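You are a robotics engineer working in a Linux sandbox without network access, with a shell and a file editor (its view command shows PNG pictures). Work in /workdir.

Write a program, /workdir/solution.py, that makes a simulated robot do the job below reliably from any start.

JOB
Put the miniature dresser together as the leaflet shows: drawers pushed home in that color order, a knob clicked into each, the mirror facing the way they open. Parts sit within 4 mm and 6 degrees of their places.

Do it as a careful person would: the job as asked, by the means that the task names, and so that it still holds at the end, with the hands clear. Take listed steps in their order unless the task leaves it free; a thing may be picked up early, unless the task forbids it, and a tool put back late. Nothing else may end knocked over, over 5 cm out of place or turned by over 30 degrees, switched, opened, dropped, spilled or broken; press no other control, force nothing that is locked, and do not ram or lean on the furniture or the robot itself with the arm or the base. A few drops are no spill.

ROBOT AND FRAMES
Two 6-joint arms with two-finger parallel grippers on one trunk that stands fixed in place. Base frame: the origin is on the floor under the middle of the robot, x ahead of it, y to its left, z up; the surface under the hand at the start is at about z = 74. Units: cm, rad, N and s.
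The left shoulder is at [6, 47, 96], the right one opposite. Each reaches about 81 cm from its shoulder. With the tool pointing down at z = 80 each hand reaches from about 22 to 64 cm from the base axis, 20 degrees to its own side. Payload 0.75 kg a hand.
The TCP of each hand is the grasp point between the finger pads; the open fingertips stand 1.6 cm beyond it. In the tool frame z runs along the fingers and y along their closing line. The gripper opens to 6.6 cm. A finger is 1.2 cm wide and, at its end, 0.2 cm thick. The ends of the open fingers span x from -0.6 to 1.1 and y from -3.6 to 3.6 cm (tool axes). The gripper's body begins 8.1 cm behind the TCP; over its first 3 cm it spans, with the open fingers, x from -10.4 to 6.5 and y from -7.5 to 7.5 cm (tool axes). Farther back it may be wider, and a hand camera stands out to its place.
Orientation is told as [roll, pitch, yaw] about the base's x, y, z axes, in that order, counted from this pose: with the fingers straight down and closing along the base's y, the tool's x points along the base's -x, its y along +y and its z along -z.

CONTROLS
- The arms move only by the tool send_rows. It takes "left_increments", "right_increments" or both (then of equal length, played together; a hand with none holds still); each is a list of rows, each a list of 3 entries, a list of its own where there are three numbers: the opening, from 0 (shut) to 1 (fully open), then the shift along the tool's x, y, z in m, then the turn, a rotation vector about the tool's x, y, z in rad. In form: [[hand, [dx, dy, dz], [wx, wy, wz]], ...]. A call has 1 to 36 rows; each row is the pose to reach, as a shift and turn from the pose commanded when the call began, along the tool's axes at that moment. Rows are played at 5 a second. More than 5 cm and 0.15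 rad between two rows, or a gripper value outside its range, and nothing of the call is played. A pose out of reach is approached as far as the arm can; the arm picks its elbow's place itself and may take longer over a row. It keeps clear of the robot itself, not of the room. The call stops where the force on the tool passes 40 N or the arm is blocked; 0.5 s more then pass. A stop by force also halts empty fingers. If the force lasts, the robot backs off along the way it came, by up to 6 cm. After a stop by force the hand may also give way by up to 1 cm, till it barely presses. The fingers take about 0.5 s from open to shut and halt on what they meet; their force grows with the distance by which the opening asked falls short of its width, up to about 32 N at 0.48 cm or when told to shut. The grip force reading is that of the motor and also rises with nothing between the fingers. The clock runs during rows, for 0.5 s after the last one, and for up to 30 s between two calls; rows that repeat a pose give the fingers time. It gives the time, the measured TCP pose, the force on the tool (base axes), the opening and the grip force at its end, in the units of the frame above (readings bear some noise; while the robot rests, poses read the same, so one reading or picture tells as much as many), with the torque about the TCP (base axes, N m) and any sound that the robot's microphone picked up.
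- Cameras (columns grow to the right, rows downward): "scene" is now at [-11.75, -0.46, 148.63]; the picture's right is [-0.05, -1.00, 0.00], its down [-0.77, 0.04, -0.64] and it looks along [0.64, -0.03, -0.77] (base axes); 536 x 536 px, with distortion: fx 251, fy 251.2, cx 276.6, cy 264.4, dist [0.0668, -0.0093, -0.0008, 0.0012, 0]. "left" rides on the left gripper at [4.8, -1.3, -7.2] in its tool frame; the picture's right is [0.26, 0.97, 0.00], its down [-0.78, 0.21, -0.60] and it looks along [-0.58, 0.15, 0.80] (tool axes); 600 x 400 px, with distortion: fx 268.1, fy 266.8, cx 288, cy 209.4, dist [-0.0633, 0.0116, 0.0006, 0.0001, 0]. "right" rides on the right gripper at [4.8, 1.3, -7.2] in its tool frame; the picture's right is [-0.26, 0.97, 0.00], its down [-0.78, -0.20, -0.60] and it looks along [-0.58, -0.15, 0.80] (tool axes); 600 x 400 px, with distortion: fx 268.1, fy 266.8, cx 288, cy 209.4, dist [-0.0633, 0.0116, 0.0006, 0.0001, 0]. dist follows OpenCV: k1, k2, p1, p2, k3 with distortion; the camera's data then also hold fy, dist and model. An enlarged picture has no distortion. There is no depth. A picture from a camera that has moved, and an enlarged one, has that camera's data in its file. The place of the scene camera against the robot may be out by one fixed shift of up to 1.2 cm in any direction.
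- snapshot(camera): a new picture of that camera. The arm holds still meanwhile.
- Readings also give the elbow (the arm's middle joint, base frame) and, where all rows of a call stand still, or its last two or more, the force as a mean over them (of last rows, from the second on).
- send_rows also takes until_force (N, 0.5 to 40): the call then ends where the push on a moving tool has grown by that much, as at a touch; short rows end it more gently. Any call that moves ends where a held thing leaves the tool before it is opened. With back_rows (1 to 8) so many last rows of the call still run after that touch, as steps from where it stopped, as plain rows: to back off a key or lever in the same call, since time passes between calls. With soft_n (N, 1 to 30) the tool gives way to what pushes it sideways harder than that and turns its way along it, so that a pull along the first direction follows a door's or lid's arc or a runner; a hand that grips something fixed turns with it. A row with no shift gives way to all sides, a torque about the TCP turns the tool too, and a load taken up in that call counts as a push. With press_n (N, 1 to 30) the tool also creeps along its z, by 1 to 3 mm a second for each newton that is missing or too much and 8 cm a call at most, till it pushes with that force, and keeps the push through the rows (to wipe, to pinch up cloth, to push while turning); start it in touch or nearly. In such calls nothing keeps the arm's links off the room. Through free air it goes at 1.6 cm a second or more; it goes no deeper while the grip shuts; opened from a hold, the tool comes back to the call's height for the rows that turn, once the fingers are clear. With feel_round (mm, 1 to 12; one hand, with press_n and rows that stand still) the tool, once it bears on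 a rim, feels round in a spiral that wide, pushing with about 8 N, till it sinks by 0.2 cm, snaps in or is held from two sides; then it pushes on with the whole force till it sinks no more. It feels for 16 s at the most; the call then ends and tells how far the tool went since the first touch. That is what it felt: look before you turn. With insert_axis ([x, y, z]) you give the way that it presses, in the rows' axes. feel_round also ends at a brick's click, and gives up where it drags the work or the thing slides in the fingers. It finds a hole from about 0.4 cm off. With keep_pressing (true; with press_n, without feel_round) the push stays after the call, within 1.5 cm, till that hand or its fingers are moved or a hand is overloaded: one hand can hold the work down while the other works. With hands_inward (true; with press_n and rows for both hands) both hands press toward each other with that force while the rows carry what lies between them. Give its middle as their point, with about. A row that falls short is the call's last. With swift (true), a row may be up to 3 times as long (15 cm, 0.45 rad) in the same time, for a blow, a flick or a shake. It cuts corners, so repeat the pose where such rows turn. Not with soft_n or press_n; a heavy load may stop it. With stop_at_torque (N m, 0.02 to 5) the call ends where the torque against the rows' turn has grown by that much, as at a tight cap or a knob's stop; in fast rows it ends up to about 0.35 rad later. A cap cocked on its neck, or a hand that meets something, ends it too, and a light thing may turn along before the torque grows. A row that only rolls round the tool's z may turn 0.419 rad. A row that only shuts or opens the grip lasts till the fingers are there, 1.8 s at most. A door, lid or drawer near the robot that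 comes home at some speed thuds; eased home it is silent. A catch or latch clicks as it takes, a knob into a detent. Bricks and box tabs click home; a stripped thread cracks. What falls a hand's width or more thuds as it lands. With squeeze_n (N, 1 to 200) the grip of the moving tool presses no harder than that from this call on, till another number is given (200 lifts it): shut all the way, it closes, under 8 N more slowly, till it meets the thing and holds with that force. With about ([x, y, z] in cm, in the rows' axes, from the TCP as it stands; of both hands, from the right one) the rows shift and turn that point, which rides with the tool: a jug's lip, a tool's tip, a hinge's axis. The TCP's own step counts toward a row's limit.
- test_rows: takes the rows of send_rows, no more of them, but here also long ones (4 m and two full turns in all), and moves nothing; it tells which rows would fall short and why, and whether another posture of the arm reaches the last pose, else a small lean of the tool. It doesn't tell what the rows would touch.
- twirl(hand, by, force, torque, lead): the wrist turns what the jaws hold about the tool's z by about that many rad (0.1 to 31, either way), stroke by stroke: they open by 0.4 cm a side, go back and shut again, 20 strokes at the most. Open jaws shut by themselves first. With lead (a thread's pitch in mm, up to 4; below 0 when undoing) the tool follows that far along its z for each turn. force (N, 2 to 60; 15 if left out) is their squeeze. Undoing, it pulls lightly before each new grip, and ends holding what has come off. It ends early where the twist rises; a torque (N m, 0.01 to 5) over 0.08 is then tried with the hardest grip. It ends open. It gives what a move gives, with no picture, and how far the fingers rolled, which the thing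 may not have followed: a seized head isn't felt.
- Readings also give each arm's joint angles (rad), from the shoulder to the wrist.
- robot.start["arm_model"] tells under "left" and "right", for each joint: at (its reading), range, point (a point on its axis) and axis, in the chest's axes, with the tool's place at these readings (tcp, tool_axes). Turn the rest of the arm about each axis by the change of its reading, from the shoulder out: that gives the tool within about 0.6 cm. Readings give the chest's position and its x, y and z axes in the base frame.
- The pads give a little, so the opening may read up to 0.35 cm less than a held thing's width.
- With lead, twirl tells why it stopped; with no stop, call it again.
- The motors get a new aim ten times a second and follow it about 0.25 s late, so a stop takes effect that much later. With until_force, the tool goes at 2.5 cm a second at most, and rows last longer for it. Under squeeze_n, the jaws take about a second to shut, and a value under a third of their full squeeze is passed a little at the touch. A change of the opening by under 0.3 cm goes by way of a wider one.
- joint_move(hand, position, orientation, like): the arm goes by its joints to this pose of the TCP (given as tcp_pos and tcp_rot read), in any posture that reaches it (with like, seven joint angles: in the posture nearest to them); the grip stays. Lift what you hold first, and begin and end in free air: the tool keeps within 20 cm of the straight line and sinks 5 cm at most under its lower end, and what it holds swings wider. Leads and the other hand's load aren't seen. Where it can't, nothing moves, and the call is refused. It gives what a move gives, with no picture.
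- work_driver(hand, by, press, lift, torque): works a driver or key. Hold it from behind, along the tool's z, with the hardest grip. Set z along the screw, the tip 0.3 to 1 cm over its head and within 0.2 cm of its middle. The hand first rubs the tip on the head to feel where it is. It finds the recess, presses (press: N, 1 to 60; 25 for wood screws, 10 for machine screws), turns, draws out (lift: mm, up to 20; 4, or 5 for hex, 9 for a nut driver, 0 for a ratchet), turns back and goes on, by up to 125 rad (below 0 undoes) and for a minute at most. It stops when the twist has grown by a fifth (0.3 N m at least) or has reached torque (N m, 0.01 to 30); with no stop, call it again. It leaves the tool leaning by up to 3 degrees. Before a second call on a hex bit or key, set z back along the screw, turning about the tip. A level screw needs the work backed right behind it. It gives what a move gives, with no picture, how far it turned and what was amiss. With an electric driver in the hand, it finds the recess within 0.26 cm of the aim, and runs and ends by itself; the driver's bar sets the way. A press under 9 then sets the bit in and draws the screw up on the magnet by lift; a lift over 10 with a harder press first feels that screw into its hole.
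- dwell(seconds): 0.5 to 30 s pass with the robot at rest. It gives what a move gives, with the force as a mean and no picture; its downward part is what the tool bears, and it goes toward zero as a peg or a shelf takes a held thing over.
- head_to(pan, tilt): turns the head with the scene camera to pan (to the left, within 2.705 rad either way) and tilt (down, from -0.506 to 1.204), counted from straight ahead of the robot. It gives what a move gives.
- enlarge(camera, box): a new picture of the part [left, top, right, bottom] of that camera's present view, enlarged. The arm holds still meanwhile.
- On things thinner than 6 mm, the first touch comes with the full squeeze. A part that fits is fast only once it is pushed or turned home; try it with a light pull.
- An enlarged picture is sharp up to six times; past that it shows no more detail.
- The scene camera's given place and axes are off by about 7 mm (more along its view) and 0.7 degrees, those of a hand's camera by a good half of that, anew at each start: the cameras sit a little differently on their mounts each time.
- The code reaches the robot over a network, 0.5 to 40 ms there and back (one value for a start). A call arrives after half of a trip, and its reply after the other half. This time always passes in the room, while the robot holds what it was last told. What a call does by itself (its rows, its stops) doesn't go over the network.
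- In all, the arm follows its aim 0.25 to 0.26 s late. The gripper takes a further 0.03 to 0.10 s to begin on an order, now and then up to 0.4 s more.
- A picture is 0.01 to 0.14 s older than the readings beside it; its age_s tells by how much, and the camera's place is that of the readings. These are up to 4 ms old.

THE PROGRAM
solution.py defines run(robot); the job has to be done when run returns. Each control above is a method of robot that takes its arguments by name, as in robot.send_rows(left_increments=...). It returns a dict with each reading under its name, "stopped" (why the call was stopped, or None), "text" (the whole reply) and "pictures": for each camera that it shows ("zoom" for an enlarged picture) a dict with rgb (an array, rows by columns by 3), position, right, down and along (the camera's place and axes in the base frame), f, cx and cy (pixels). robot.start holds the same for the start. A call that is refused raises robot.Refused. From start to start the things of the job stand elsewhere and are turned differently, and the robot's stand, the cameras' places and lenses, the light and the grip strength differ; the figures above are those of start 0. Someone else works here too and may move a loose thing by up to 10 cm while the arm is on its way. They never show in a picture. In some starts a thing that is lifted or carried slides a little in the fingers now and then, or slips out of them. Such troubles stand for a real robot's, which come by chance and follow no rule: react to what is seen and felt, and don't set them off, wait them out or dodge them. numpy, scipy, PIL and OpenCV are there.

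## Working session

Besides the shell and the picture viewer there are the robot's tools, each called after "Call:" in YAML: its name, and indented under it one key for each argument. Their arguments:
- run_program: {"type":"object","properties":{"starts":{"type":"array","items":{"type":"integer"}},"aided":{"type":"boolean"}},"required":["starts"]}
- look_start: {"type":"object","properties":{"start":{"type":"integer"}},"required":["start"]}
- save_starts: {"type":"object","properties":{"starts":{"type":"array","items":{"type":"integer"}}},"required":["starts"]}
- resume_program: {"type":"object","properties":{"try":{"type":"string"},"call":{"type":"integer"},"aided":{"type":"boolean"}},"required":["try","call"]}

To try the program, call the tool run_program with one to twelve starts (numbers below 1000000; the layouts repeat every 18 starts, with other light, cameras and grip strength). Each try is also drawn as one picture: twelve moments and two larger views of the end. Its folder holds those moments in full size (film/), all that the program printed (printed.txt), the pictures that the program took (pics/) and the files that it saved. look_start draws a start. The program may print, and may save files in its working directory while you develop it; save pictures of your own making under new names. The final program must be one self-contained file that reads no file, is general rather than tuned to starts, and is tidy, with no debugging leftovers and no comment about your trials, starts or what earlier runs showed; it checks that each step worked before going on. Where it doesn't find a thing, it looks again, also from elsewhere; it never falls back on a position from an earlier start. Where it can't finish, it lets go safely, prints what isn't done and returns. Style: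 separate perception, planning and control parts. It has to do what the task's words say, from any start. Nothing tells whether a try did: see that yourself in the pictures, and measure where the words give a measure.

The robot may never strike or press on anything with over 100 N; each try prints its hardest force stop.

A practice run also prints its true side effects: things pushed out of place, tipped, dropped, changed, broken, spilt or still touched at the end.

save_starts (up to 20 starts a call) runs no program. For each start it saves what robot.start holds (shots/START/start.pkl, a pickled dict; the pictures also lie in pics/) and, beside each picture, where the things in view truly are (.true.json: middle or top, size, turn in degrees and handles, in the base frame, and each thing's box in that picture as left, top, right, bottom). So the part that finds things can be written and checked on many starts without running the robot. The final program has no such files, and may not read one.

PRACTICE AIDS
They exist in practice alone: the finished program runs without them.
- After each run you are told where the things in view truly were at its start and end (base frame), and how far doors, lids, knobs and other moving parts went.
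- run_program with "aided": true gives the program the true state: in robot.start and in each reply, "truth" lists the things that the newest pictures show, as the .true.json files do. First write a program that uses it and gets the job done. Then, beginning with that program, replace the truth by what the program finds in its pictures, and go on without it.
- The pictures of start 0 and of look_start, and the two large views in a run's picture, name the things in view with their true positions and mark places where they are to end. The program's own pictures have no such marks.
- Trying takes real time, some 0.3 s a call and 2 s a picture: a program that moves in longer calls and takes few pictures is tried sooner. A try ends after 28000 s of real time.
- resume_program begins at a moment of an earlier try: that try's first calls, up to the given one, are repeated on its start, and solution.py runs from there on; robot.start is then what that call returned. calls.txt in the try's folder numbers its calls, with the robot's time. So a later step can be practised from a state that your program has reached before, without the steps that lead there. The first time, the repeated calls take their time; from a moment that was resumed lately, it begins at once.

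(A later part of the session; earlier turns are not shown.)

```bash
cd /workdir; cat src/a_geometry.py src/b_shapes.py
```

```text
import itertools
import math

import cv2
import numpy as np
from scipy.spatial import ConvexHull
from scipy.spatial.transform import Rotation

# ======================================================================================
# Geometry (centimetres and radians; poses are 4 x 4 matrices in the base frame)
# ======================================================================================

X, Y, Z = np.eye(3)
TABLE = 74.0


def unit(v):
    v = np.asarray(v, float)
    return v / (np.linalg.norm(v, axis=-1, keepdims=True) + 1e-12)


def norm(v):
    return float(np.linalg.norm(v))


def skew(v):
    return np.array([[0, -v[2], v[1]], [v[2], 0, -v[0]], [-v[1], v[0], 0]], float)


def turn(vector):
    """Rotation matrix of a rotation vector."""
    angle = norm(vector)
    if angle < 1e-12:
        return np.eye(3)
    k = skew(np.asarray(vector) / angle)
    return np.eye(3) + math.sin(angle) * k + (1 - math.cos(angle)) * k @ k


def turn_vector(matrix):
    return cv2.Rodrigues(np.ascontiguousarray(matrix[:3, :3], float))[0].ravel()


def pose(rotation=None, position=(0, 0, 0)):
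    matrix = np.eye(4)
    if rotation is not None:
        matrix[:3, :3] = rotation
    matrix[:3, 3] = position
    return matrix


def shift(x=0.0, y=0.0, z=0.0):
    return pose(None, (x, y, z))


def spin(axis, angle):
    return pose(turn(np.asarray(axis) * angle))


def inverse(matrix):
    return pose(matrix[:3, :3].T, -matrix[:3, :3].T @ matrix[:3, 3])


def apply(matrix, points):
    return np.asarray(points) @ matrix[:3, :3].T + matrix[:3, 3]


def frame(z_axis, x_hint, position=(0, 0, 0)):
    """Pose with this z axis and an x axis as near to the hint as can be."""
    z_axis = unit(z_axis)
    x_axis = unit(np.asarray(x_hint, float) - z_axis * np.dot(x_hint, z_axis))
    return pose(np.c_[x_axis, np.cross(z_axis, x_axis), z_axis], position)


def moved(matrix, step):
    """The pose shifted by step[:3] and turned about its own origin by step[3:] (base axes)."""
    return pose(turn(step[3:]) @ matrix[:3, :3], matrix[:3, 3] + step[:3])


def difference(target, source):
    """The step for which moved(source, step) is the target."""
    return np.r_[target[:3, 3] - source[:3, 3], turn_vector(target[:3, :3] @ source[:3, :3].T)]


def gap(a, b):
    """Distance and angle between two poses."""
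    step = difference(a, b)
    return norm(step[:3]), norm(step[3:])


def line(start, end, step=1.5, turn_step=0.1):
    """Poses along the straight way from start (left out) to end."""
    delta = difference(end, start)
    count = max(1, math.ceil(max(norm(delta[:3]) / step, norm(delta[3:]) / turn_step)))
    return [moved(start, delta * k / count) for k in range(1, count + 1)]


def heading(vector):
    return math.atan2(vector[1], vector[0])


def wrap(angle):
    return (angle + np.pi) % (2 * np.pi) - np.pi


# ======================================================================================
# Arm kinematics
# ======================================================================================

UPPER_ARM, ELBOW_OFFSET, FOREARM, HAND = math.hypot(6, 30), math.atan2(6, 30), 30.0, 20.0
FLANGE = np.array([[0, 0, 1], [0, 1, 0], [-1, 0, 0]], float)
TOOL_DOWN = np.diag([-1.0, 1.0, -1.0])
JOINT_LOW = np.array([-2.9, -1.7, ELBOW_OFFSET + 0.2, -2.95, 0.2, -2.95])
JOINT_HIGH = np.array([2.9, 1.15, 2.95, 2.95, 2.1, 2.95])


def axis_turns(axis, angles):
    """Rotation matrices about a base axis (0, 1 or 2) for an array of angles."""
    cos, sin = np.cos(angles), np.sin(angles)
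    i, j = (axis + 1) % 3, (axis + 2) % 3
    out = np.zeros(np.shape(angles) + (3, 3))
    out[..., axis, axis] = 1
    out[..., i, i], out[..., j, j], out[..., i, j], out[..., j, i] = cos, cos, -sin, sin
    return out


class Kinematics:
    """Closed-form kinematics of one arm. All methods take single postures or arrays of them."""

    def __init__(self, side, chest):
        self.side = side
        self.sign = 1.0 if side == "right" else -1.0
        self.shoulder = np.asarray(chest, float) + (6.0, -47.0 * self.sign, 0.0)

    def from_reading(self, angles):
        s = self.sign
        return np.asarray(angles, float)[[0, 1, 3, 4, 5, 6]] * (s, 1, 1, s, 1, s)

    def to_reading(self, q):
        s = self.sign
        return np.insert(q * (s, 1, 1, s, 1, s), 2, 0.0)

    def links(self, q):
        """Elbow point, wrist point, tool pose and the six joint axes."""
        q = np.asarray(q, float)
        waist = axis_turns(2, q[..., 0])
        elbow = self.shoulder + waist @ axis_turns(1, q[..., 1]) @ (6.0, 0.0, 30.0)
        forearm = waist @ axis_turns(1, q[..., 1] + q[..., 2] - np.pi / 2)
        wrist = elbow + FOREARM * forearm[..., 0]
        rolled = forearm @ axis_turns(0, q[..., 3])
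        hand = rolled @ axis_turns(1, q[..., 4]) @ axis_turns(0, q[..., 5])
        tool = np.zeros(q.shape[:-1] + (4, 4))
        tool[..., :3, :3], tool[..., :3, 3], tool[..., 3, 3] = hand @ FLANGE, wrist + HAND * hand[..., 0], 1
        axes = np.stack([waist[..., 2], waist[..., 1], waist[..., 1], forearm[..., 0], rolled[..., 1], hand[..., 0]], -2)
        return elbow, wrist, tool, axes

    def tool(self, q):
        return self.links(q)[2]

    def jacobian(self, q):
        elbow, wrist, tool, axes = self.links(q)
        pivots = np.array([self.shoulder, self.shoulder, elbow, wrist, wrist, wrist])
        return np.c_[np.cross(axes, tool[:3, 3] - pivots), axes].T

    def solve(self, tool):
        """Joint angles for tool poses (elbow up, wrist bent forward) and whether they are within reach."""
        tool = np.asarray(tool, float)
        wrist = tool[..., :3, 3] - HAND * tool[..., :3, 2] - self.shoulder
        out, up = np.hypot(wrist[..., 0], wrist[..., 1]), wrist[..., 2]
        cos = (out ** 2 + up ** 2 - UPPER_ARM ** 2 - FOREARM ** 2) / (2 * UPPER_ARM * FOREARM)
        bend = np.arccos(np.clip(cos, -1, 1))
        lean = np.arctan2(out, up) - np.arctan2(FOREARM * np.sin(bend), UPPER_ARM + FOREARM * np.cos(bend))
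        waist = np.arctan2(wrist[..., 1], wrist[..., 0])
        forearm = axis_turns(2, waist) @ axis_turns(1, lean + bend - np.pi / 2)
        m = np.swapaxes(forearm, -1, -2) @ tool[..., :3, :3] @ FLANGE.T
        q = np.stack([waist, lean - ELBOW_OFFSET, bend + ELBOW_OFFSET, np.arctan2(m[..., 1, 0], -m[..., 2, 0]),
                      np.arccos(np.clip(m[..., 0, 0], -1, 1)), np.arctan2(m[..., 0, 1], m[..., 0, 2])], -1)
        return q, ((q > JOINT_LOW) & (q < JOINT_HIGH)).all(-1)


# ======================================================================================
# Shapes of the parts
# ======================================================================================

UNKNOWN, BENCH, MAHOGANY, OAK, COPPER, CREAM, GREEN, TEAL, BLUE, ROBOT, HOLE, GLASS, BRASS = range(13)


class Piece:
    """A convex solid swept between two outlines, with its face planes and its edges."""

    def __init__(self, lower, upper, material, round_sides=False, rims=(True, True)):
        lower, upper = np.asarray(lower, float), np.asarray(upper, float)
        self.material, self.points = material, np.vstack([lower, upper])
        self.centre = self.points.mean(0)
        self.radius = np.linalg.norm(self.points - self.centre, axis=1).max()
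        after, above = np.roll(lower, -1, 0), np.roll(upper, -1, 0)
        cap = np.cross(lower - lower.mean(0), after - lower.mean(0)).sum(0)
        normals = unit(np.vstack([np.cross(above - lower, upper - after), cap, cap]))
        anchors = np.vstack([(lower + after + upper + above) / 4, lower.mean(0), upper.mean(0)])
        normals *= np.sign(((anchors - self.centre) * normals).sum(1))[:, None]
        self.normals, self.offsets = normals, (normals * anchors).sum(1)
        sides, count = normals[:-2], len(lower)
        before = np.roll(sides, 1, 0)
        smooth = (sides * before).sum(1) > (0.0 if round_sides else 0.85)
        edges = [(lower, upper, sides, before, smooth)]
        for ring, following, normal, sharp in ((lower, after, normals[-2], rims[0]), (upper, above, normals[-1], rims[1])):
            if sharp:
                edges.append((ring, following, sides, np.tile(normal, (count, 1)), np.zeros(count, bool)))
        self.edges = [np.concatenate(column) for column in zip(*edges)]


def prism(outline, axis, low, high, material, **options):
    """An outline in the two other axes (in rising order), drawn out along an axis."""
    outline = np.asarray(outline, float)
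    return Piece(np.insert(outline, axis, low, 1), np.insert(outline, axis, high, 1), material, **options)


def block(xs, ys, zs, material):
    return prism([(xs[0], ys[0]), (xs[1], ys[0]), (xs[1], ys[1]), (xs[0], ys[1])], 2, zs[0], zs[1], material)


def ellipse(a, b, centre=(0, 0), count=16):
    angles = (np.arange(count) + 0.5) * 2 * np.pi / count
    return np.c_[np.cos(angles) * a, np.sin(angles) * b] + centre


def rounded(half_x, half_y, radius, centre=(0, 0), steps=3):
    corners = [(1, 1), (-1, 1), (-1, -1), (1, -1)]
    return np.array([(sx * (half_x - radius) + radius * math.cos(a), sy * (half_y - radius) + radius * math.sin(a))
                     for k, (sx, sy) in enumerate(corners)
                     for a in (k + np.arange(steps + 1) / steps) * np.pi / 2]) + centre


def lathe(profile, material, centre=(0, 0), count=16):
    """A turned solid about a vertical axis; the profile lists (height, radius)."""
    rings = [np.insert(ellipse(r, r, centre, count), 2, z, 1) for z, r in profile]
    return [Piece(rings[k], rings[k + 1], material, round_sides=True)
            for k in range(len(rings) - 1) if profile[k + 1][0] > profile[k][0]]


def mark(outline, axis, level, outward, material=HOLE):
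    """A hole or an inlay, drawn as a film on a face."""
    return prism(outline, axis, level - 0.01 * outward, level + 0.004 * outward, material, round_sides=True, rims=(False, True))


class Shape:
    """The pieces that a camera sees, and the boxes (low corner, high corner) that a hand must keep off."""

    def __init__(self, name, pieces, boxes=None):
        self.name, self.pieces = name, pieces
        self.points = np.vstack([piece.points for piece in pieces])
        self.low, self.high = self.points.min(0), self.points.max(0)
        self.centre, self.radius = (self.low + self.high) / 2, norm(self.high - self.low) / 2
        self.hull = self.points[ConvexHull(self.points).vertices]
        self.boxes = np.array([(self.low, self.high)] if boxes is None else boxes, float)
        self.edges = [np.concatenate(column) for column in zip(*(piece.edges for piece in pieces))]


# The carcass stands on its origin; x runs across it, y toward its back.
WALL_IN, WALL_OUT, FRONT, BACK, FLOOR, CROWN = 5.42, 6.3, -4.75, 4.27, 4.28, 22.58
GROOVES, GROOVE_WIDTH = (8.8, 13.5, 18.2), 0.62
BAYS = (6.4, 11.13, 15.83, 20.5)
DOWELS = [(x, y) for x in (-5.86, 5.86) for y in (-2.85, 2.85)]
DEPTH = 8.9
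BOSS_Y, BOSS_TOP, PLATE = 1.15, 2.4, 0.79
PEG, TAB = 0.8, 1.2
COLOUR_ORDER = (("cream", CREAM), ("green", GREEN), ("teal", TEAL), ("blue", BLUE))


def carcass_shape():
    pieces = [prism(rounded(6.68, 5.08, 0.3, steps=1), 2, 3.56, FLOOR, MAHOGANY),
              block((-WALL_OUT, WALL_OUT), (BACK, BACK + 0.5), (FLOOR, CROWN), OAK)]
    cuts = [FLOOR] + [z + way * GROOVE_WIDTH / 2 for z in GROOVES for way in (-1, 1)] + [CROWN]
    leg = [(0, 0.6), (0.37, 0.75), (0.79, 0.5), (2.16, 0.91), (2.88, 0.63), (3.56, 0.89)]
    for side in (-1, 1):
        pieces.append(block((side * 5.83, side * WALL_OUT), (FRONT, BACK), (FLOOR, CROWN), MAHOGANY))
        pieces += [block((side * WALL_IN, side * 5.83), (FRONT, BACK), cuts[k:k + 2], MAHOGANY) for k in (0, 2, 4, 6)]
        for y in (-4.16, 4.16):
            pieces += lathe(leg, MAHOGANY, (side * 5.6, y), 10)
    for spot in DOWELS:
        pieces += lathe([(CROWN, 0.31), (CROWN + 0.4, 0.31), (CROWN + 0.77, 0.14)], OAK, spot, 10)
    return Shape("carcass", pieces, [((-6.7, -5.1, 0), (6.7, 5.1, FLOOR)), ((-WALL_OUT, BACK, FLOOR), (WALL_OUT, BACK + 0.5, CROWN)),
                                     ((-WALL_OUT, FRONT, FLOOR), (-WALL_IN, BACK, CROWN + 0.5)),
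                                     ((WALL_IN, FRONT, FLOOR), (WALL_OUT, BACK, CROWN + 0.5))])


def drawer_shape(name, paint):
    """The origin is the middle of the front; the axes are those of the carcass."""
    pieces = [block((-5.3, 5.3), (0, 0.9), (-2, 2), paint), mark(ellipse(0.33, 0.33, count=12), 1, 0, -1),
              block((-5.2, 5.2), (0.9, DEPTH), (-1.99, -1.65), OAK), block((-5.2, 5.2), (DEPTH - 0.35, DEPTH), (-1.65, 1.7), paint)]
    pieces += [block((side * 5.2, side * 4.85), (0.9, DEPTH), (-1.65, 1.7), paint) for side in (-1, 1)]
    return Shape(name, pieces)


def top_shape():
    pieces = [prism(rounded(7, 5.45, 0.5), 2, 0, PLATE, MAHOGANY),
              prism(rounded(3.48, 1.15, 0.45, (0, BOSS_Y)), 2, PLATE, BOSS_TOP, MAHOGANY),
              mark(rounded(1.67, 0.32, 0.3, (0, BOSS_Y)), 2, BOSS_TOP, 1)]
    pieces += [mark(ellipse(0.34, 0.34, spot, 12), 2, level, way) for spot in DOWELS for level, way in ((PLATE, 1), (0, -1))]
    return Shape("top", pieces, [((-7, -5.45, 0), (7, 5.45, PLATE)), ((-3.5, BOSS_Y - 1.15, PLATE), (3.5, BOSS_Y + 1.15, BOSS_TOP))])


def mirror_shape():
    """The origin is the end of the tab; the glass faces -y."""
    centre = (0, 4.63)
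    return Shape("mirror", [prism(ellipse(2.9, 3.47, centre, 32), 1, -0.355, 0.355, COPPER),
                            mark(ellipse(2.29, 2.83, centre, 32), 1, -0.355, -1, GLASS),
                            block((-2, 2), (-0.355, 0.355), (TAB, 2.0), COPPER), block((-1.5, 1.5), (-0.2, 0.2), (0, TAB), COPPER)])


def knob_shape():
    """The origin is where the peg meets the flange."""
    return Shape("knob", lathe([(-PEG, 0.17), (0.15 - PEG, 0.27), (0, 0.27)], BRASS, count=10)
                 + lathe([(0, 0.68), (0.18, 0.68), (0.18, 0.42), (0.6, 0.42), (0.6, 0.6), (0.82, 0.85), (1.6, 0.85), (2.0, 0.62)], COPPER))


HOLDER_HOLES, HOLDER_HEIGHT = [(x, y) for x in (-2.5, 2.5) for y in (-2.5, 2.5)], 1.2
RACK_SLOTS, RACK_HEIGHT = (-8.88, -2.88, 3.12, 9.12), 1.6
SILL_X, SILL_HEIGHT = 36.0, 11.0

CARCASS, TOP, MIRROR, KNOB = carcass_shape(), top_shape(), mirror_shape(), knob_shape()
DRAWERS = [drawer_shape(name, paint) for name, paint in COLOUR_ORDER]
SHELF = Shape("shelf", [prism(rounded(5.75, DEPTH / 2, 0.23, steps=1), 2, -0.25, 0.25, OAK)])
RACK = Shape("rack", [block((-10.47, 10.47), (-6.6, 6.6), (0, RACK_HEIGHT), OAK)])
HOLDER = Shape("holder", [block((-4.19, 4.19), (-4.19, 4.19), (0, HOLDER_HEIGHT), OAK)]
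               + [mark(ellipse(0.34, 0.34, spot, 12), 2, HOLDER_HEIGHT, 1) for spot in HOLDER_HOLES])
# The bench has its origin on the front edge of its top; a window sill runs along its back.
ROOM = Shape("bench", [block((0, 50), (-90, 90), (-3, 0), BENCH), block((SILL_X, 60), (-90, 90), (SILL_HEIGHT - 1.2, SILL_HEIGHT), UNKNOWN)],
             [((0, -120, -10), (60, 120, 0)), ((SILL_X, -120, 0), (60, 120, SILL_HEIGHT))])

# The hand, in the tool frame. A finger's sections are (z, lowest x, highest x, inner y, outer y).
FINGER_SECTIONS = np.array([(1.47, -0.13, 0.92, -0.02, 0.17), (-2.65, -1.65, 1.75, 0.3, 2.05), (-5.5, -2.65, 3.0, 0.45, 2.8), (-8.1, -2.2, 2.4, 0.5, 2.8)])
PINCH = np.array([0.4, 0.0, 1.45])


def finger_shape(side):
    rings = [[(a, side * i, z), (b, side * i, z), (b, side * o, z), (a, side * o, z)] for z, a, b, i, o in FINGER_SECTIONS]
    return Shape("finger", [Piece(rings[k], rings[k + 1], ROBOT) for k in range(len(rings) - 1)])


FINGERS = {side: finger_shape(side) for side in (-1, 1)}
PALM = Shape("palm", [prism([(-1.8, -7.7), (1.8, -7.7), (3.2, 0), (1.8, 7.7), (-1.8, 7.7), (-3.2, 0)], 2, -11.2, -8.1, ROBOT),
                      block((-3, 3), (-3, 3), (-21, -11.2), ROBOT), block((-10.6, -3), (-2.6, 2.6), (-16, -10), ROBOT)])
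LENS = Shape("lens", [block((-1.3, 1.3), (-1.3, 3.0), (-2.4, -0.3), ROBOT)])
LIMB = Shape("limb", [block((-3.5, 3.5), (-3.5, 3.5), (-3, 33), ROBOT)])
```

```bash
cd /workdir; cat src/c_vision.py
```

```text
# ======================================================================================
# Perception: fitting shapes to pictures
# ======================================================================================

class Frame:
    """A node in the tree of poses. It may carry a shape, and may be uncertain."""

    def __init__(self, local, parent=None, shape=None, name=None):
        self.local, self.parent, self.shape = np.array(local, float), parent, shape
        self.name = name or (shape.name if shape else "")

    @property
    def world(self):
        return self.local if self.parent is None else self.parent.world @ self.local

    def put(self, world):
        self.local = world if self.parent is None else inverse(self.parent.world) @ world

    def attach(self, parent):
        world = self.world
        self.parent = parent
        self.put(world)

    def under(self, other):
        return self is other or (self.parent is not None and self.parent.under(other))

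    @property
    def middle(self):
        return apply(self.world, self.shape.centre) if self.shape else self.world[:3, 3]


class Freedom:
    """How far a frame may be off: standard deviations along and about given axes (cm, degrees), or a covariance."""

    def __init__(self, node, shifts=0.0, turns=0.0, axes=None, pivot=None, covariance=None):
        self.node, self.prior = node, node.local.copy()
        axes = np.eye(3) if axes is None else axes[:3, :3]
        self.basis = inverse(node.world) @ pose(axes, node.middle if pivot is None else pivot)
        if covariance is None:
            self.root = np.diag(np.r_[np.broadcast_to(shifts, 3), np.radians(np.broadcast_to(turns, 3))])
        else:
            self.root = np.linalg.cholesky(covariance)
        self.value = np.zeros(6)

    def set(self, value):
        self.value = value
        step = self.root @ value
        self.node.local = self.prior @ self.basis @ pose(turn(step[3:]), step[:3]) @ inverse(self.basis)

    def motion(self, points):
        """How points riding on the frame move with each of the six values: (n, 6, 3)."""
        here = self.node.world @ self.basis
        axes = (here[:3, :3] @ turn(-self.root[3:] @ self.value)).T
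        out = np.empty((len(points), 6, 3))
        out[:, :3] = axes
        out[:, 3:] = np.cross(axes[None], (points - here[:3, 3])[:, None])
        return self.root.T @ out


class View:
    """A picture without distortion, and the camera frame that it was taken from."""

    def __init__(self, picture, camera, palette=None):
        self.camera, self.palette = camera, palette
        self.f, self.centre = float(picture["f"]), np.array([picture["cx"], picture["cy"]], float) - 0.5
        rgb = np.asarray(picture["rgb"])
        self.size = np.array(rgb.shape[1::-1])
        if picture.get("dist") is not None:
            lens = np.array([[self.f, 0, self.centre[0]], [0, picture.get("fy", self.f), self.centre[1]], [0, 0, 1]])
            ideal = lens.copy()
            ideal[1, 1] = self.f
            maps = cv2.initUndistortRectifyMap(lens, np.asarray(picture["dist"], float), None, ideal, rgb.shape[1::-1], cv2.CV_32FC1)
            rgb = cv2.remap(rgb, *maps, cv2.INTER_LINEAR, borderMode=cv2.BORDER_REPLICATE)
        self.image = cv2.GaussianBlur(rgb.astype(np.float32), (0, 0), 0.7)
        self.maps = {}

    def project(self, points):
        local = apply(inverse(self.camera.world), points)
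        depth = np.maximum(local[..., 2], 0.5)
        return local[..., :2] / depth[..., None] * self.f + self.centre, local[..., 2]

    def rays(self, pixels):
        pixels = np.atleast_2d(pixels)
        return unit(np.c_[(pixels - self.centre) / self.f, np.ones(len(pixels))]) @ self.camera.world[:3, :3].T

    def on_level(self, pixels, height):
        eye, rays = self.camera.world[:3, 3], self.rays(pixels)
        return eye + rays * ((height - eye[2]) / np.minimum(rays[:, 2], -1e-3))[:, None]

    def inside(self, pixels, margin=3):
        return ((pixels > margin) & (pixels < self.size - 1 - margin)).all(-1)

    def sample(self, pixels):
        flat = np.asarray(pixels, np.float32).reshape(len(pixels), -1, 2)
        out = cv2.remap(self.image, flat, None, cv2.INTER_LINEAR, borderMode=cv2.BORDER_REPLICATE)
        return out.reshape(np.shape(pixels)[:-1] + (3,))

    def small(self, stride):
        if stride not in self.maps:
            width, height = self.size // stride
            self.maps[stride] = cv2.resize(self.image[:height * stride, :width * stride], (width, height), interpolation=cv2.INTER_AREA)
        return self.maps[stride]

    def edge_map(self, stride, bearing):
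        """Coarse map of the edges whose normal points along one of eight bearings."""
        if (stride, "edge", 0) not in self.maps:
            image = self.small(stride)
            level = cv2.blur(image.mean(2), (3, 3))[..., None] + 12
            layers = np.dstack([image / 1.0, unit(image + 6).astype(np.float32)])
            gain = np.dstack([1 / level] * 3 + [np.full_like(level, 2.0)] * 3)
            gx, gy = (np.dstack([cv2.Sobel(layers[..., k:k + 3], cv2.CV_32F, a, b) for k in (0, 3)]) * gain / 4 for a, b in ((1, 0), (0, 1)))
            xx, yy, xy = (gx * gx).sum(2), (gy * gy).sum(2), (gx * gy).sum(2)
            size = np.sqrt(xx + yy)
            strength = size ** 2 / (size ** 2 + 0.25 ** 2)
            for k in range(8):
                angle = k * np.pi / 4
                aligned = ((xx - yy) * math.cos(angle) + 2 * xy * math.sin(angle)) / (xx + yy + 1e-9)
                self.maps[stride, "edge", k] = cv2.GaussianBlur(strength * np.maximum(aligned, 0) ** 2, (0, 0), 0.7)
        return self.maps[stride, "edge", bearing]

    def material_map(self, stride, material):
        if (stride, material) not in self.maps:
            self.maps[stride, material] = self.palette.likeness(self.small(stride), material).astype(np.float32)
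        return self.maps[stride, material]


def cast(eye, rays, bodies):
    """First hit of each ray: distance, index of the body (-1 for none), material and surface normal."""
    count = len(rays)
    distance, owner = np.full(count, 1e4), np.full(count, -1)
    material, normal = np.zeros(count, int), np.zeros((count, 3))

    def near(start, ways, centre, radius):
        to_centre = centre - start
        along = ways @ to_centre
        return np.flatnonzero((to_centre @ to_centre - along * along < radius * radius) & (along > -radius))

    for index, body in enumerate(bodies):
        world, shape = body.world, body.shape
        chosen = near(eye, rays, apply(world, shape.centre), shape.radius)
        if not len(chosen):
            continue
        start, ways = (eye - world[:3, 3]) @ world[:3, :3], rays[chosen] @ world[:3, :3]
        for piece in shape.pieces:
            some = near(start, ways, piece.centre, piece.radius)
            if not len(some):
                continue
            slope = ways[some] @ piece.normals.T
            crossing = (piece.offsets - piece.normals @ start) / np.where(slope == 0, 1e-12, slope)
            entries = np.where(slope < 0, crossing, -1e9)
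            face, entry = entries.argmax(1), entries.max(1)
            hit = (entry < np.where(slope >= 0, crossing, 1e9).min(1)) & (entry > 0) & (entry < distance[chosen[some]])
            ids = chosen[some[hit]]
            distance[ids], owner[ids], material[ids] = entry[hit], index, piece.material
            normal[ids] = piece.normals[face[hit]] @ world[:3, :3].T
    return distance, owner, material, normal


class Outline:
    """The edges of one body that a view should show, as short strokes with the materials on their sides."""

    def __init__(self, view, body, scenery, budget=220, margin=4):
        self.view, self.body = view, body
        world, eye = body.world, view.camera.world[:3, 3]
        start, end, normal_a, normal_b, smooth = body.shape.edges
        to_eye = apply(inverse(world), eye) - start
        front_a, front_b = (to_eye * normal_a).sum(1) > 0, (to_eye * normal_b).sum(1) > 0
        ids = np.flatnonzero(np.where(smooth, front_a != front_b, front_a | front_b))
        (a, depth_a), (b, depth_b) = view.project(apply(world, start[ids])), view.project(apply(world, end[ids]))
        length = np.minimum(np.linalg.norm(b - a, axis=1), 2000) * (np.minimum(depth_a, depth_b) > 1)
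        spacing = float(np.clip(length.sum() / (3 * budget), 7, 22))
        counts = np.where(length > 1, np.ceil(length / spacing), 0).astype(int)
        edge = np.repeat(np.arange(len(ids)), counts)
        share = (np.arange(len(edge)) - np.repeat(np.cumsum(counts) - counts, counts) + 0.5) / counts[edge]
        self.edge, self.share = ids[edge], share
        self.points = start[self.edge] + share[:, None] * (end - start)[self.edge]
        self.pixels = view.project(apply(world, self.points))[0]
        self.across = unit((b - a)[edge][:, ::-1] * (1, -1))
        self.length = (length / np.maximum(counts, 1))[edge]
        self.weight = np.minimum(self.length / 8, 1)
        self.sides = np.zeros((len(edge), 2), int)
        self.own = np.zeros((len(edge), 2), bool)
        self.keep(view.inside(self.pixels, margin))
        if len(self.edge):
            self.sort_out([body] + [other for other in scenery if other is not body], eye)

    def keep(self, mask):
        for name in ("edge", "share", "points", "pixels", "across", "length", "weight", "sides", "own"):
            setattr(self, name, getattr(self, name)[mask])

    def sort_out(self, bodies, eye):
        """Drop hidden strokes and those with the same surface on both sides."""
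        count = len(self.edge)
        pixels = np.vstack([self.pixels, self.pixels - 1.5 * self.across, self.pixels + 1.5 * self.across])
        rays = self.view.rays(pixels)
        distance, owner, material, normal = (np.reshape(v, (3, count) + v.shape[1:]) for v in cast(eye, rays, bodies))
        spots = eye + rays.reshape(3, count, 3) * distance[..., None]
        reach = np.linalg.norm(apply(self.body.world, self.points) - eye, axis=1)
        step = np.abs(((spots[2] - spots[1]) * normal[1]).sum(1))
        contrast = np.select([material[1] != material[2], (normal[1] * normal[2]).sum(1) < 0.88, step > 0.2], [1.0, 0.6, 0.4], 0.0)
        self.weight, self.sides, self.own = self.weight * contrast, material[1:].T, owner[1:].T == 0
        self.keep((distance[0] > reach - 0.06) & self.own.any(1) & (contrast > 0) & (self.sides != ROBOT).all(1)
                  if self.body.shape.pieces[0].material != ROBOT else (distance[0] > reach - 0.06) & (contrast > 0))

    def measure(self, reach):
        """Find the edges in the picture within reach (pixels) across each stroke."""
        steps = np.arange(-reach - 4, reach + 5)
        along = self.across[:, ::-1] * (1, -1) * np.minimum(self.length, 14)[:, None]
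        grid = (self.pixels[:, None, None] + along[:, None, None] * np.linspace(-0.4, 0.4, 5)[None, :, None, None]
                + self.across[:, None, None] * steps[None, None, :, None])
        profile = self.view.sample(grid).mean(1)
        slope = profile[:, 2:] - profile[:, :-2]
        size = np.linalg.norm(slope, axis=2)
        left, middle, right = size[:, 2:-4], size[:, 3:-3], size[:, 4:-2]
        before, after = profile[:, 2:-6], profile[:, 6:-2]
        level = (before + after).mean(2) / 2 + 12
        tint = np.linalg.norm(unit(before + 6) - unit(after + 6), axis=2)
        contrast = middle / level + 1.5 * tint
        strength = np.where((middle >= left) & (middle > right) & (middle > 1.5), contrast / (contrast + 0.15), 0)
        if self.view.palette is not None:
            for side, colours in enumerate((before, after)):
                likeness = self.view.palette.likeness(colours, self.sides[:, side, None])
                floor = np.where(self.own[:, side], 0.15, 0.5)[:, None]
                strength = strength * (floor + (1 - floor) * likeness)
        best = np.argsort(-strength, axis=1)[:, :max(3, min(10, reach // 2))]
        rows = np.arange(len(best))[:, None]
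        bend = np.minimum((left - 2 * middle + right)[rows, best], -1e-6)
        self.found = best - reach + np.clip(0.5 * (left - right)[rows, best] / bend, -0.5, 0.5)
        self.strength = strength[rows, best]

    def flow(self, freedoms):
        """Pixel motion of each stroke with each value of the freedoms: (n, 6 per freedom, 2)."""
        points, camera = apply(self.body.world, self.points), self.view.camera.world
        local = apply(inverse(camera), points)
        out = np.zeros((len(points), 6 * len(freedoms), 2))
        for k, freedom in enumerate(freedoms):
            sign = int(self.body.under(freedom.node)) - int(self.view.camera.under(freedom.node))
            if sign:
                motion = freedom.motion(points) @ camera[:3, :3] * sign
                out[:, 6 * k:6 * k + 6] = (motion[..., :2] - motion[..., 2:] * (local[:, :2] / local[:, 2:])[:, None]) \
                    * (self.view.f / local[:, 2])[:, None, None]
        return out


def sweep(outlines, reach, stride, count=1):
    """The best pixel shifts, within reach, of outlines in one view: a list of (score, shift)."""
    view, span = outlines[0].view, int(reach / stride) + 1
    total, weight_sum = np.zeros((2 * span + 1, 2 * span + 1), np.float32), 0.0
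    padded = {}

    def window(key, pixel):
        if key not in padded:
            layer = view.edge_map(stride, key[1]) if isinstance(key, tuple) else view.material_map(stride, key)
            padded[key] = np.pad(layer, span + 8, constant_values=0.2)
        column, row = (np.floor((pixel + 0.5) / stride).astype(int) + 8)
        return padded[key][row:row + 2 * span + 1, column:column + 2 * span + 1]

    for o in outlines:
        bearings = np.rint(np.arctan2(o.across[:, 1], o.across[:, 0]) * 8 / np.pi).astype(int) % 8
        for pixel, across, weight, sides, own, bearing in zip(o.pixels, o.across, o.weight, o.sides, o.own, bearings):
            layer = window(("edge", bearing), pixel)
            if view.palette is not None:
                for material, mine, way in zip(sides, own, (-1, 1)):
                    offset = across * way * (1 + 0.8 * stride)
                    if mine and material != HOLE:
                        layer = layer + 0.5 * window(material, pixel + offset) / own.sum()
                        if sides[0] != sides[1]:
                            layer = layer - 0.3 * window(material, pixel - offset) / own.sum()
            total += weight * layer
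            weight_sum += weight
    total /= weight_sum
    rows, columns = np.nonzero(total == cv2.dilate(total, np.ones((5, 5), np.uint8)))
    shifts = (np.c_[columns, rows] - span) * stride
    scores = total[rows, columns] - 0.06 * (shifts ** 2).sum(1) / reach ** 2
    return [(float(scores[k]), shifts[k]) for k in np.argsort(-scores)[:count]]


class Fit:
    """Moves the free frames till the outlines of the given bodies lie on the edges in the views."""

    def __init__(self, views, bodies, freedoms, scenery):
        self.views, self.bodies, self.freedoms, self.scenery = views, bodies, freedoms, scenery
        self.outlines, self.covariance = [], np.eye(6 * len(freedoms))

    @property
    def values(self):
        return np.concatenate([freedom.value for freedom in self.freedoms])

    def set(self, values):
        for freedom, value in zip(self.freedoms, values.reshape(-1, 6)):
            freedom.set(value)

    def linearise(self, reach, redraw=True):
        if redraw:
            outlines = (Outline(view, body, self.scenery) for view in self.views for body in self.bodies)
            self.outlines = [outline for outline in outlines if len(outline.edge) > 3]
        for outline in self.outlines:
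            outline.pixels = outline.view.project(apply(outline.body.world, outline.points))[0]
            outline.measure(reach)
        if not self.outlines:
            return False
        self.slopes = np.vstack([np.einsum("ndk,nk->nd", o.flow(self.freedoms), o.across) for o in self.outlines])
        self.found, self.strength, self.weight = (np.concatenate([getattr(o, name) for o in self.outlines])
                                                  for name in ("found", "strength", "weight"))
        return True

    def support(self, steps, blur):
        """How well each edge found suits its stroke after each of these steps: (steps, strokes, edges)."""
        miss = self.found - (steps @ self.slopes.T)[..., None]
        return self.strength * np.exp(-0.5 * np.minimum((miss / blur) ** 2, 50)), miss

    def climb(self, steps, blurs):
        """Expectation and maximisation from each starting step, with ever sharper matching."""
        start = self.values
        for blur in blurs:
            support, miss = self.support(steps, blur)
            support = support ** 2
            total = support.sum(2)
            pull = (support * miss).sum(2) / (total + 1e-9)
            weight = 0.3 * self.weight * total / (total + 0.04) / blur ** 2
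            information = np.einsum("hn,ni,nj->hij", weight, self.slopes, self.slopes, optimize=True) + np.eye(len(start))
            steps = steps + np.linalg.solve(information, ((weight * pull) @ self.slopes - start - steps)[..., None])[..., 0]
        scores = self.support(steps, blurs[-1])[0].max(2) @ self.weight - 0.5 * ((start + steps) ** 2).sum(1)
        best = scores.argmax()
        self.covariance, self.score = np.linalg.inv(information[best]), scores[best]
        return steps[best]

    def search(self, reach, random, tries=1500):
        """One round that tries many steps of up to about reach pixels."""
        if not self.linearise(reach):
            return
        grip = (self.slopes.T * self.weight) @ self.slopes / self.weight.sum()
        spread = np.linalg.inv(np.eye(len(grip)) + grip * (4.0 / reach) ** 2)
        steps = random.standard_normal((tries, len(grip))) @ np.linalg.cholesky(spread).T * random.uniform(0.2, 1.3, (tries, 1))
        blur, grid = max(1.5, reach / 7), np.arange(-reach - 1, reach + 2)
        table = (self.strength[:, None] * np.exp(-0.5 * ((self.found[:, None] - grid[:, None]) / blur) ** 2)).max(2)
        table[:, [0, -1]] = 0
        cells = np.clip(np.rint(steps @ self.slopes.T).astype(int) + reach + 1, 0, len(grid) - 1)
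        scores = table[np.arange(len(table)), cells] @ self.weight - 0.5 * ((self.values + steps) ** 2).sum(1)
        starts = np.vstack([0 * steps[:1], steps[np.argsort(-scores)[:9]]])
        self.set(self.values + self.climb(starts, np.geomspace(blur * 1.3, 1.1, 7)))

    def polish(self, redraw=True):
        if self.linearise(4, redraw):
            self.set(self.values + self.climb(np.zeros((1, 6 * len(self.freedoms))), (1.5, 1.2, 1.0, 0.8, 0.8)))

    def slide(self, outlines, pixel_shift):
        """Take the likeliest step that moves these outlines by so many pixels."""
        flow = np.concatenate([o.flow(self.freedoms) for o in outlines])
        grip = np.einsum("nik,njk->ij", flow, flow) / len(flow) / 4
        pull = flow.mean(0) @ pixel_shift / 4
        self.set(self.values + np.linalg.solve(grip + np.eye(len(grip)), pull))

    def locate(self, view, reach, stride=3, count=3, reaches=(14, 7)):
        """Sweep one view for the bodies, fit from each likely place and keep the best fit."""
        outlines = [o for o in (Outline(view, body, self.scenery, 120) for body in self.bodies) if len(o.edge) > 3]
        start, best = self.values, None
        peaks = sweep(outlines, reach, stride, count) if outlines else []
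        for score, pixel_shift in peaks:
            if score > 0.75 * peaks[0][0]:
                self.set(start)
                self.slide(outlines, pixel_shift)
                quality = self.run(reaches).match()[0] - 0.003 * (self.values ** 2).sum()
                if best is None or quality > best[0]:
                    best = (quality, self.values, self.outlines, self.covariance)
        if best is not None:
            self.set(best[1])
            self.outlines, self.covariance = best[2:]
        return self

    def run(self, reaches=(16, 8)):
        random = np.random.default_rng(0)
        for reach in reaches:
            self.search(reach, random)
        self.polish()
        return self

    def match(self, body=None, view=None):
        """The share of the expected edges that are seen in place, and how many strokes were looked for."""
        seen = total = 0.0
        for o in self.outlines:
            if body in (None, o.body) and view in (None, o.view):
                miss = o.found - ((o.view.project(apply(o.body.world, o.points))[0] - o.pixels) * o.across).sum(1)[:, None]
                seen += (np.minimum(o.strength / 0.5, 1) * np.exp(-0.5 * (miss / 1.2) ** 2)).max(1) @ o.weight
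                total += o.weight.sum()
        return seen / max(total, 1e-6), total
```

```bash
cd /workdir; cat dev/vt.py dev/arm1.py dev/e6.py dev/maps.py; ls runs; ls runs/009_start1
```

```text
# dev tools for vision tests
import pickle,json,time,sys,glob,os
for _f in ('src/a_geometry.py','src/b_shapes.py','src/c_vision.py','dev/shapes_par.py'): exec(compile(open('/workdir/'+_f).read(),_f,'exec'))
np.set_printoptions(precision=2,suppress=True,linewidth=170)
if os.path.exists('/workdir/dev/dims.json'): D.update(json.load(open('/workdir/dev/dims.json')))
def campose(p): return pose(Rotation.from_matrix(np.c_[p['right'],p['down'],p['along']]).as_matrix(),p['position'])
def loadpic(path):
    j=json.load(open(path[:-4]+'.json')); j['rgb']=cv2.imread(path)[...,::-1].copy(); return j
def from_truth(things,S):
    B=[]
    for t in things:
        n=t['name']; c=np.array(t['centre']); R=turn(Z*np.radians(t.get('yaw',0)))
        key=[k for k,w in (('carcass','miniature'),('top','dresser top'),('shelf','shelf'),('mirror','mirror'),('knob','knob'),('cream','cream d'),('green','green d'),('teal','teal d'),('blue','blue d')) if w in n]
        if not key: continue
        k=key[0]
        if k=='shelf': R=R@turn(-X*np.pi/2)
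        if k in ('cream','green','teal','blue'): R=R@turn(-X*np.pi/2)
        if k=='carcass' and t['tilt']>45: R=R@turn(-X*np.radians(t['tilt']))
        if k=='knob' and t['tilt']>20:
            if t['tilt']<170: continue
            R=R@turn(X*np.pi)
        B.append(Frame(pose(R,c-R@S[k].centre),None,S[k]))
        if k=='mirror':
            B.append(Frame(shift(c[0]+8.88,c[1],74),None,S['rack'])); B.append(Frame(shift(c[0]+1,c[1]-14.5,74),None,S['holder']))
    return B
def draw(view,bodies,scenery,sc=1,gain=1.3):
    im=cv2.resize(np.clip(view.image[...,::-1]*gain,0,255).astype(np.uint8),None,fx=sc,fy=sc,interpolation=cv2.INTER_CUBIC)
    for b in bodies:
        o=Outline(view,b,scenery)
        if not len(o.edge): continue
        o.measure(4); q=(np.minimum(o.strength/.5,1)*np.exp(-.5*(o.found/1.2)**2)).max(1)
        for p,n,l,g in zip(o.pixels,o.across,o.length,q):
            t=n[::-1]*(1,-1)*l*.3; f=lambda v:tuple(int(x) for x in ((v+.5)*sc-.5)*16)
            cv2.line(im,f(p-t),f(p+t),(0,255,0) if g>.45 else (255,0,255),1,cv2.LINE_AA,4)
    return im
def sheet(ims,cols,out='/workdir/v/a.png',sc=1):
    H=max(i.shape[0] for i in ims); W=max(i.shape[1] for i in ims)
    ims=[cv2.copyMakeBorder(i,0,H-i.shape[0],0,W-i.shape[1],0) for i in ims]
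    while len(ims)%cols: ims.append(np.zeros((H,W,3),np.uint8))
    im=np.vstack([np.hstack(ims[i:i+cols]) for i in range(0,len(ims),cols)])
    cv2.imwrite(out,cv2.resize(im,None,fx=sc,fy=sc,interpolation=cv2.INTER_AREA))
S0=dict(carcass=CARCASS,top=TOP,mirror=MIRROR,knob=KNOB,shelf=SHELF,rack=RACK,holder=HOLDER,bench=make(D)['bench'],**{d.name:d for d in DRAWERS})
def simple_hand():
    P=[]
    for s in (-1,1):
        P.append(Piece([(x,s*y,1.8) for x,y in ((-.9,3.0),(1.3,3.0),(1.3,3.9),(-.9,3.9))],[(x,s*y,-6) for x,y in ((-3.6,3.3),(3.4,3.3),(3.4,6.3),(-3.6,6.3))],ROBOT))
    return Shape('hand',P)
def tr_of(s):
    L=[t for f in glob.glob(f'/workdir/shots/{s}/pics/*.true.json') for t in json.load(open(f))['things']]
    p=f'/workdir/runs/006_start{s}/survey.pkl'; out=[]
    if os.path.exists(p):
        t=pickle.load(open(p,'rb'))['truth']; L+=t if isinstance(t,list) else t['things']
    for t in L:
        if not any(u['name']==t['name'] and np.linalg.norm(np.array(u['centre'])-t['centre'])<1 for u in out): out.append(t)
    return out
def dims_step(fits,D,keys,make=make,prior=.15,reach=4,blurs=(1.5,1.1)):
    """one GN step on shared dims; each fit has own freedoms (eliminated by Schur)"""
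    S=make(D); Sp=[make(dict(D,**{k:D[k]+.01})) for k in keys]
    H=np.eye(len(keys))/prior**2; g=np.zeros(len(keys))
    for F in fits:
        for b in F.scenery:
            if b.name in S: b.shape=S[b.name]
        F.polish()
        if not F.linearise(reach,False): continue
        cols=[]
        for o in F.outlines:
            W=o.body.world; c=np.zeros((len(o.edge),len(keys)))
            for j,s in enumerate(Sp):
                if o.body.name not in s: continue
                a,b=s[o.body.name].edges[:2]
                if len(a)!=len(o.body.shape.edges[0]): continue
                p=a[o.edge]+o.share[:,None]*(b-a)[o.edge]
                if abs(p-o.points).max()>1e-9: c[:,j]=((o.view.project(apply(W,p))[0]-o.pixels)*o.across).sum(1)/.01
            cols.append(c)
        C=np.vstack(cols); sup,miss=F.support(np.zeros((1,len(F.values))),blurs[0]); sup=sup[0]**2; tot=sup.sum(1); pull=(sup*miss[0]).sum(1)/(tot+1e-9); w=.3*F.weight*tot/(tot+.04)
        A=F.slopes; Haa=(A.T*w)@A+np.eye(A.shape[1]); Hac=(A.T*w)@C; ga=A.T@(w*pull)-F.values; Q=np.linalg.solve(Haa,Hac)
        H+=(C.T*w)@C-Hac.T@Q; g+=C.T@(w*pull)-Q.T@ga
    cov=np.linalg.inv(H); x=cov@g
    for k,v in zip(keys,x): D[k]=float(D[k]+v)
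    return dict(zip(keys,np.sqrt(np.diag(cov))))

import pickle
np.set_printoptions(precision=2,suppress=True,linewidth=170)
LOG=[]
class Arm:
    BAND=np.array([4.5,11,8,5,3.5,6])*1e-3
    SAG=np.array([0,-2.7,-2.7,-9,-6,0])*1e-3
    def __init__(s,robot,side):
        s.robot,s.side=robot,side; s.kin=Kinematics(side,robot.start['chest position']); s.opening=1.0
        s.take(robot.start); s.aim=s.q.copy(); s.way=np.zeros(6); s.bias=np.zeros(6)
    def take(s,r):
        s.reply=r
        s.tool=pose(Rotation.from_euler('xyz',r[s.side+'_tcp_rot']).as_matrix()@TOOL_DOWN,r[s.side+'_tcp_pos'])
        q=s.kin.from_reading(r[s.side+'_joint angles'])
        s.q=q; s.width=r[s.side+'_gripper_width']; s.force=np.array(r.get(s.side+'_mean force',r[s.side+'_ft_force']))
    def sag(s,q):
        el,wr,tool,ax=s.kin.links(q); sh=s.kin.shoulder; piv=[sh,sh,el,wr,wr,wr]; g=np.zeros(6)
        for m,c,last in ((.8,sh+.8*(el-sh),1),(.7,(el+wr)/2,2),(.9,wr+tool[:3,2]*9,4)):
            for j in range(1,last+1): g[j]+=ax[j]@np.cross(c-piv[j],[0,0,-.098*m])
        return g*s.SAG
    def rows(s,aims):
        inv=inverse(s.kin.tool(s.aim)); out=[]
        for a in aims:
            d=inv@s.kin.tool(a); out.append([float(s.opening),(d[:3,3]/100).tolist(),turn_vector(d).tolist()])
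        return out
    def plan(s,path,hold=0):
        path=np.array(path); steps=np.diff(np.vstack([s.q,path]),axis=0); aims=[]
        for q,d in zip(path,steps):
            s.way=np.where(abs(d)>4e-4,np.sign(d),s.way); aims.append(q+s.sag(q)+s.bias+s.way*s.BAND)
        return aims+[aims[-1]]*hold
    def play(s,aims,tag='',**kw):
        for i in range(0,len(aims),36):
            part=aims[i:i+36]; r=s.robot.send_rows(**{s.side+'_increments':s.rows(part)},**kw)
            s.aim=part[-1].copy(); s.take(r)
            LOG.append(dict(tag=tag,side=s.side,aim=s.aim.copy(),q=s.q.copy(),way=s.way.copy(),sag=s.sag(s.q),text=r['text']))
            if r['stopped'] or 'reach' in r['text']: print('!!',tag,r['stopped'],r['text'][:300]); s.aim=s.q.copy(); break
        return r
    def poses(s,ps,hold=0,**kw):
        q,ok=s.kin.solve(np.array(ps))
        if not ok.all(): print('unreachable',kw.get('tag'),q[~ok][0])
        return s.play(s.plan(q,hold),**kw)
    def go(s,P,step=3,ts=.11,**kw): return s.poses(line(s.tool,P,step,ts),**kw)
    def joints(s,P,**kw):
        q,ok=s.kin.solve(P); assert ok,q
        T=s.kin.tool(s.q+np.linspace(0,1,60)[:,None]*(q-s.q)); g=np.array([gap(a,b) for a,b in zip(T,T[1:])]).max(0)*59
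        n=int(max(g[0]/3.8,g[1]/.115))+1
        return s.play(s.plan(s.q+np.arange(1,n+1)[:,None]/n*(q-s.q)),**kw)
    def grip(s,o,n=1,**kw):
        s.opening=o; return s.play([s.aim]*n,tag='grip',**kw)
    def settle(s,P,n=2):
        q,_=s.kin.solve(P)
        for _ in range(n):
            e=q-s.q; d=gap(P,s.tool)
            if d[0]<.06 and d[1]<.006: break
            w=np.where(abs(e)>1e-3,np.sign(e),s.way)
            a=s.aim+np.where(abs(e)>1e-3,e,0)+(w-s.way)*s.BAND*.9; s.way=w
            s.play([a],tag='settle'); print('  settle %.2f %.3f ->'%d,'%.2f %.3f'%gap(P,s.tool))
        s.bias=s.aim-s.q-s.sag(s.q)-s.way*s.BAND
def truth(r,name=''):
    t=r.get('truth',[]); t=t['things'] if isinstance(t,dict) else t
    return [u for u in t if name in u['name']]
def zoom_at(robot,cam,p,P,h):
    d=np.array(P)-p['position']; z=d@p['along']; u,v=p['cx']+p['f']*(d@p['right'])/z,p['cy']+p['f']*(d@p['down'])/z
    H,W=p['rgb'].shape[:2]; w=h*W/H; u=np.clip(u,w,W-w); v=np.clip(v,h,H-h)
    return robot.enlarge(camera=cam,box=[int(u-w),int(v-h),int(u+w),int(v+h)])

def run(robot):
    R,L=Arm(robot,'right'),Arm(robot,'left')
    L.joints(pose(TOOL_DOWN,[26,38,110])); robot.head_to(pan=0.0,tilt=0.9)
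    p=robot.snapshot(camera='scene')['pictures']['scene']
    def look(tag):
        r=zoom_at(robot,'scene',p,[40,-2,88],75); print(tag,'t',R.reply['t'],[(u['centre'],u['yaw'],u['tilt'],u['foot_top_z']) for u in truth(r,'miniature')],'tcp',R.tool[:3,3],R.width,R.force)
    # knob out of the way
    G=frame(-Z+.3*Y,X,[36.4,-.9,77.0]); R.opening=.7
    R.joints(G@shift(z=-14)); R.go(G@shift(z=-2)); R.settle(G@shift(z=-2)); R.go(G,step=1); R.grip(0); print('knob',R.width)
    R.go(shift(z=10)@G); R.go(shift(-10,-20,10)@G); R.go(shift(-10,-20,.3)@G); R.grip(.5); R.go(shift(-10,-20,18)@G)
    C=pose(turn(-Z*np.pi/2),[49.8,-2.2,74]); g=frame(Y,-Z,[5.85,-3.8,15.3])
    corners=np.array(list(itertools.product((-6.7,6.7),(-5.1,5.1),(0,23.4))))
    G=C@g; R.opening=.6
    print(R.kin.solve(G))
    R.joints(shift(-6,0,14)@G); R.go(G@shift(z=-5)); R.settle(G@shift(z=-5)); look('pre'); R.go(G,step=1.5); R.grip(0); look('gripped')
    def at(a,x0,h):
        M=spin(Y,a)@pose(C[:3,:3]); c=apply(M,corners)
        return shift(x0-c[:,0].min(),-2.2,74+h-c[:,2].min())@M
    for k in range(2):
        R.go(shift(z=4)@G,step=1,hold=4); up=R.force[2]; R.go(shift(z=2)@G,step=1,hold=4); print('weight',up,R.force[2])
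    look('lifted')
    R.go(at(0,34,2)@g,step=2)
    R.poses([at(a,34-8*a/1.57,2)@g for a in np.linspace(0,.8,10)]); look('half')
    R.poses([at(a,34-8*a/1.57,2)@g for a in np.linspace(.8,1.571,10)]); look('lying high')
    R.go(at(1.571,26,-.3)@g,step=.7); look('down'); R.grip(.6); R.go(R.tool@shift(z=-6)); look('released')
    r=robot.snapshot(camera='right'); pics=[r['pictures']['right']]
    for k in range(2):
        G=R.tool.copy(); R.go(shift(z=2)@G,step=1,hold=4); up=R.force[2]; R.go(G,step=1,hold=4); print('empty',up,R.force[2])
    t=time.time() if 0 else robot.dwell(seconds=.5)['t']
    A=R.kin.tool(R.aim); r=robot.joint_move(hand='right',position=A[:3,3].tolist(),orientation=Rotation.from_matrix(A[:3,:3]@TOOL_DOWN).as_euler('xyz').tolist()); print('null jm',r['t']-t, R.tool[:3,3]); R.take(r); print(R.tool[:3,3])
    # views of the lying carcass
    for A,pos,tg in ((R,[30,-14,98],[38,-2,82]),(R,[42,-16,98],[38,-2,82]),(L,[30,12,99],[36,-2,82]),(L,[44,12,99],[40,-2,82])):
        d=unit(np.array(tg)-pos); z=unit(d+.25*unit(Z-d*d[2])*-1); P=frame(z,-Z,pos)
        try: A.joints(P)
        except AssertionError as e: print(e); continue
        r=robot.snapshot(camera=A.side); pics.append(dict(r['pictures'][A.side],q=A.q,side=A.side))
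        r=robot.enlarge(camera=A.side,box=[150,0,450,200]); pics.append(dict(r['pictures']['zoom'],q=A.q,side=A.side))
        if pos[0]>40: A.joints(pose(TOOL_DOWN,[26,-30*A.kin.sign,108]))
    r=zoom_at(robot,'scene',p,[38,-2,80],55); pics.append(r['pictures']['zoom'])
    pickle.dump(dict(log=LOG,pics=pics,truth=r['truth']),open('log.pkl','wb'))
import json,glob,pickle,numpy as np,cv2,os
def truth(s):
    out=[]
    fs=glob.glob(f'/workdir/shots/{s}/pics/*.true.json')
    L=[t for f in fs for t in json.load(open(f))['things']]
    p=f'/workdir/runs/006_start{s}/survey.pkl'
    if os.path.exists(p):
        t=pickle.load(open(p,'rb'))['truth']; L+=t if isinstance(t,list) else t['things']
    for t in L:
        if not any(u['name']==t['name'] and np.linalg.norm(np.array(u['centre'])-t['centre'])<1 for u in out): out.append(t)
    return out
if __name__=='__main__':
    K=4; ims=[]
    col={'blue':(160,60,20),'teal':(140,140,0),'green':(130,220,140),'cream':(190,230,240),'knob':(0,100,255),'dresser top':(40,40,140),'miniature':(30,30,110),'shelf':(40,140,190),'mirror':(0,100,255),'key':(128,128,128)}
    for s in range(18):
        im=np.full((50*K,110*K,3),255,np.uint8); P=lambda x,y:(int((55-y)*K),int((68-x)*K))
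        for x in range(20,70,10): cv2.line(im,P(x,-55),P(x,55),(220,220,220))
        for y in range(-50,60,10): cv2.line(im,P(18,y),P(68,y),(220,220,220) if y else (150,150,150))
        for t in truth(s):
            c=[v for k,v in col.items() if k in t['name']]
            if not c: continue
            a=np.radians(t['yaw']); R=np.array([[np.cos(a),-np.sin(a)],[np.sin(a),np.cos(a)]]); w,d=t['size'][:2]
            if 'shelf' in t['name']: d=.5
            pts=np.array([[-w,-d],[w,-d],[w,d],[-w,d]])/2@R.T+t['centre'][:2]
            cv2.fillConvexPoly(im,np.array([P(*p) for p in pts]),c[0])
            if 'mini' in t['name']: cv2.line(im,P(*pts[0]),P(*pts[1]),(0,255,0),2)
            if 'knob' in t['name'] and t['tilt']>20: cv2.circle(im,P(*t['centre'][:2]),8,(255,0,0))
        cv2.putText(im,str(s),(3,16),0,.6,(0,0,0),2); cv2.rectangle(im,(0,0),(110*K-1,50*K-1),0); ims.append(im)
    cv2.imwrite('/workdir/v/a.png',np.vstack([np.hstack(ims[i:i+3]) for i in range(0,18,3)]))
002_start1
003_start1
004_start1
005_start1
006_start0
006_start1
006_start2
006_start3
006_start4
006_start5
006_start6
006_start7
006_start8
007_start1
007_start7
008_start1
009_start1
calls.txt
film
film.png
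log.pkl
pics
printed.txt
solution.py
```

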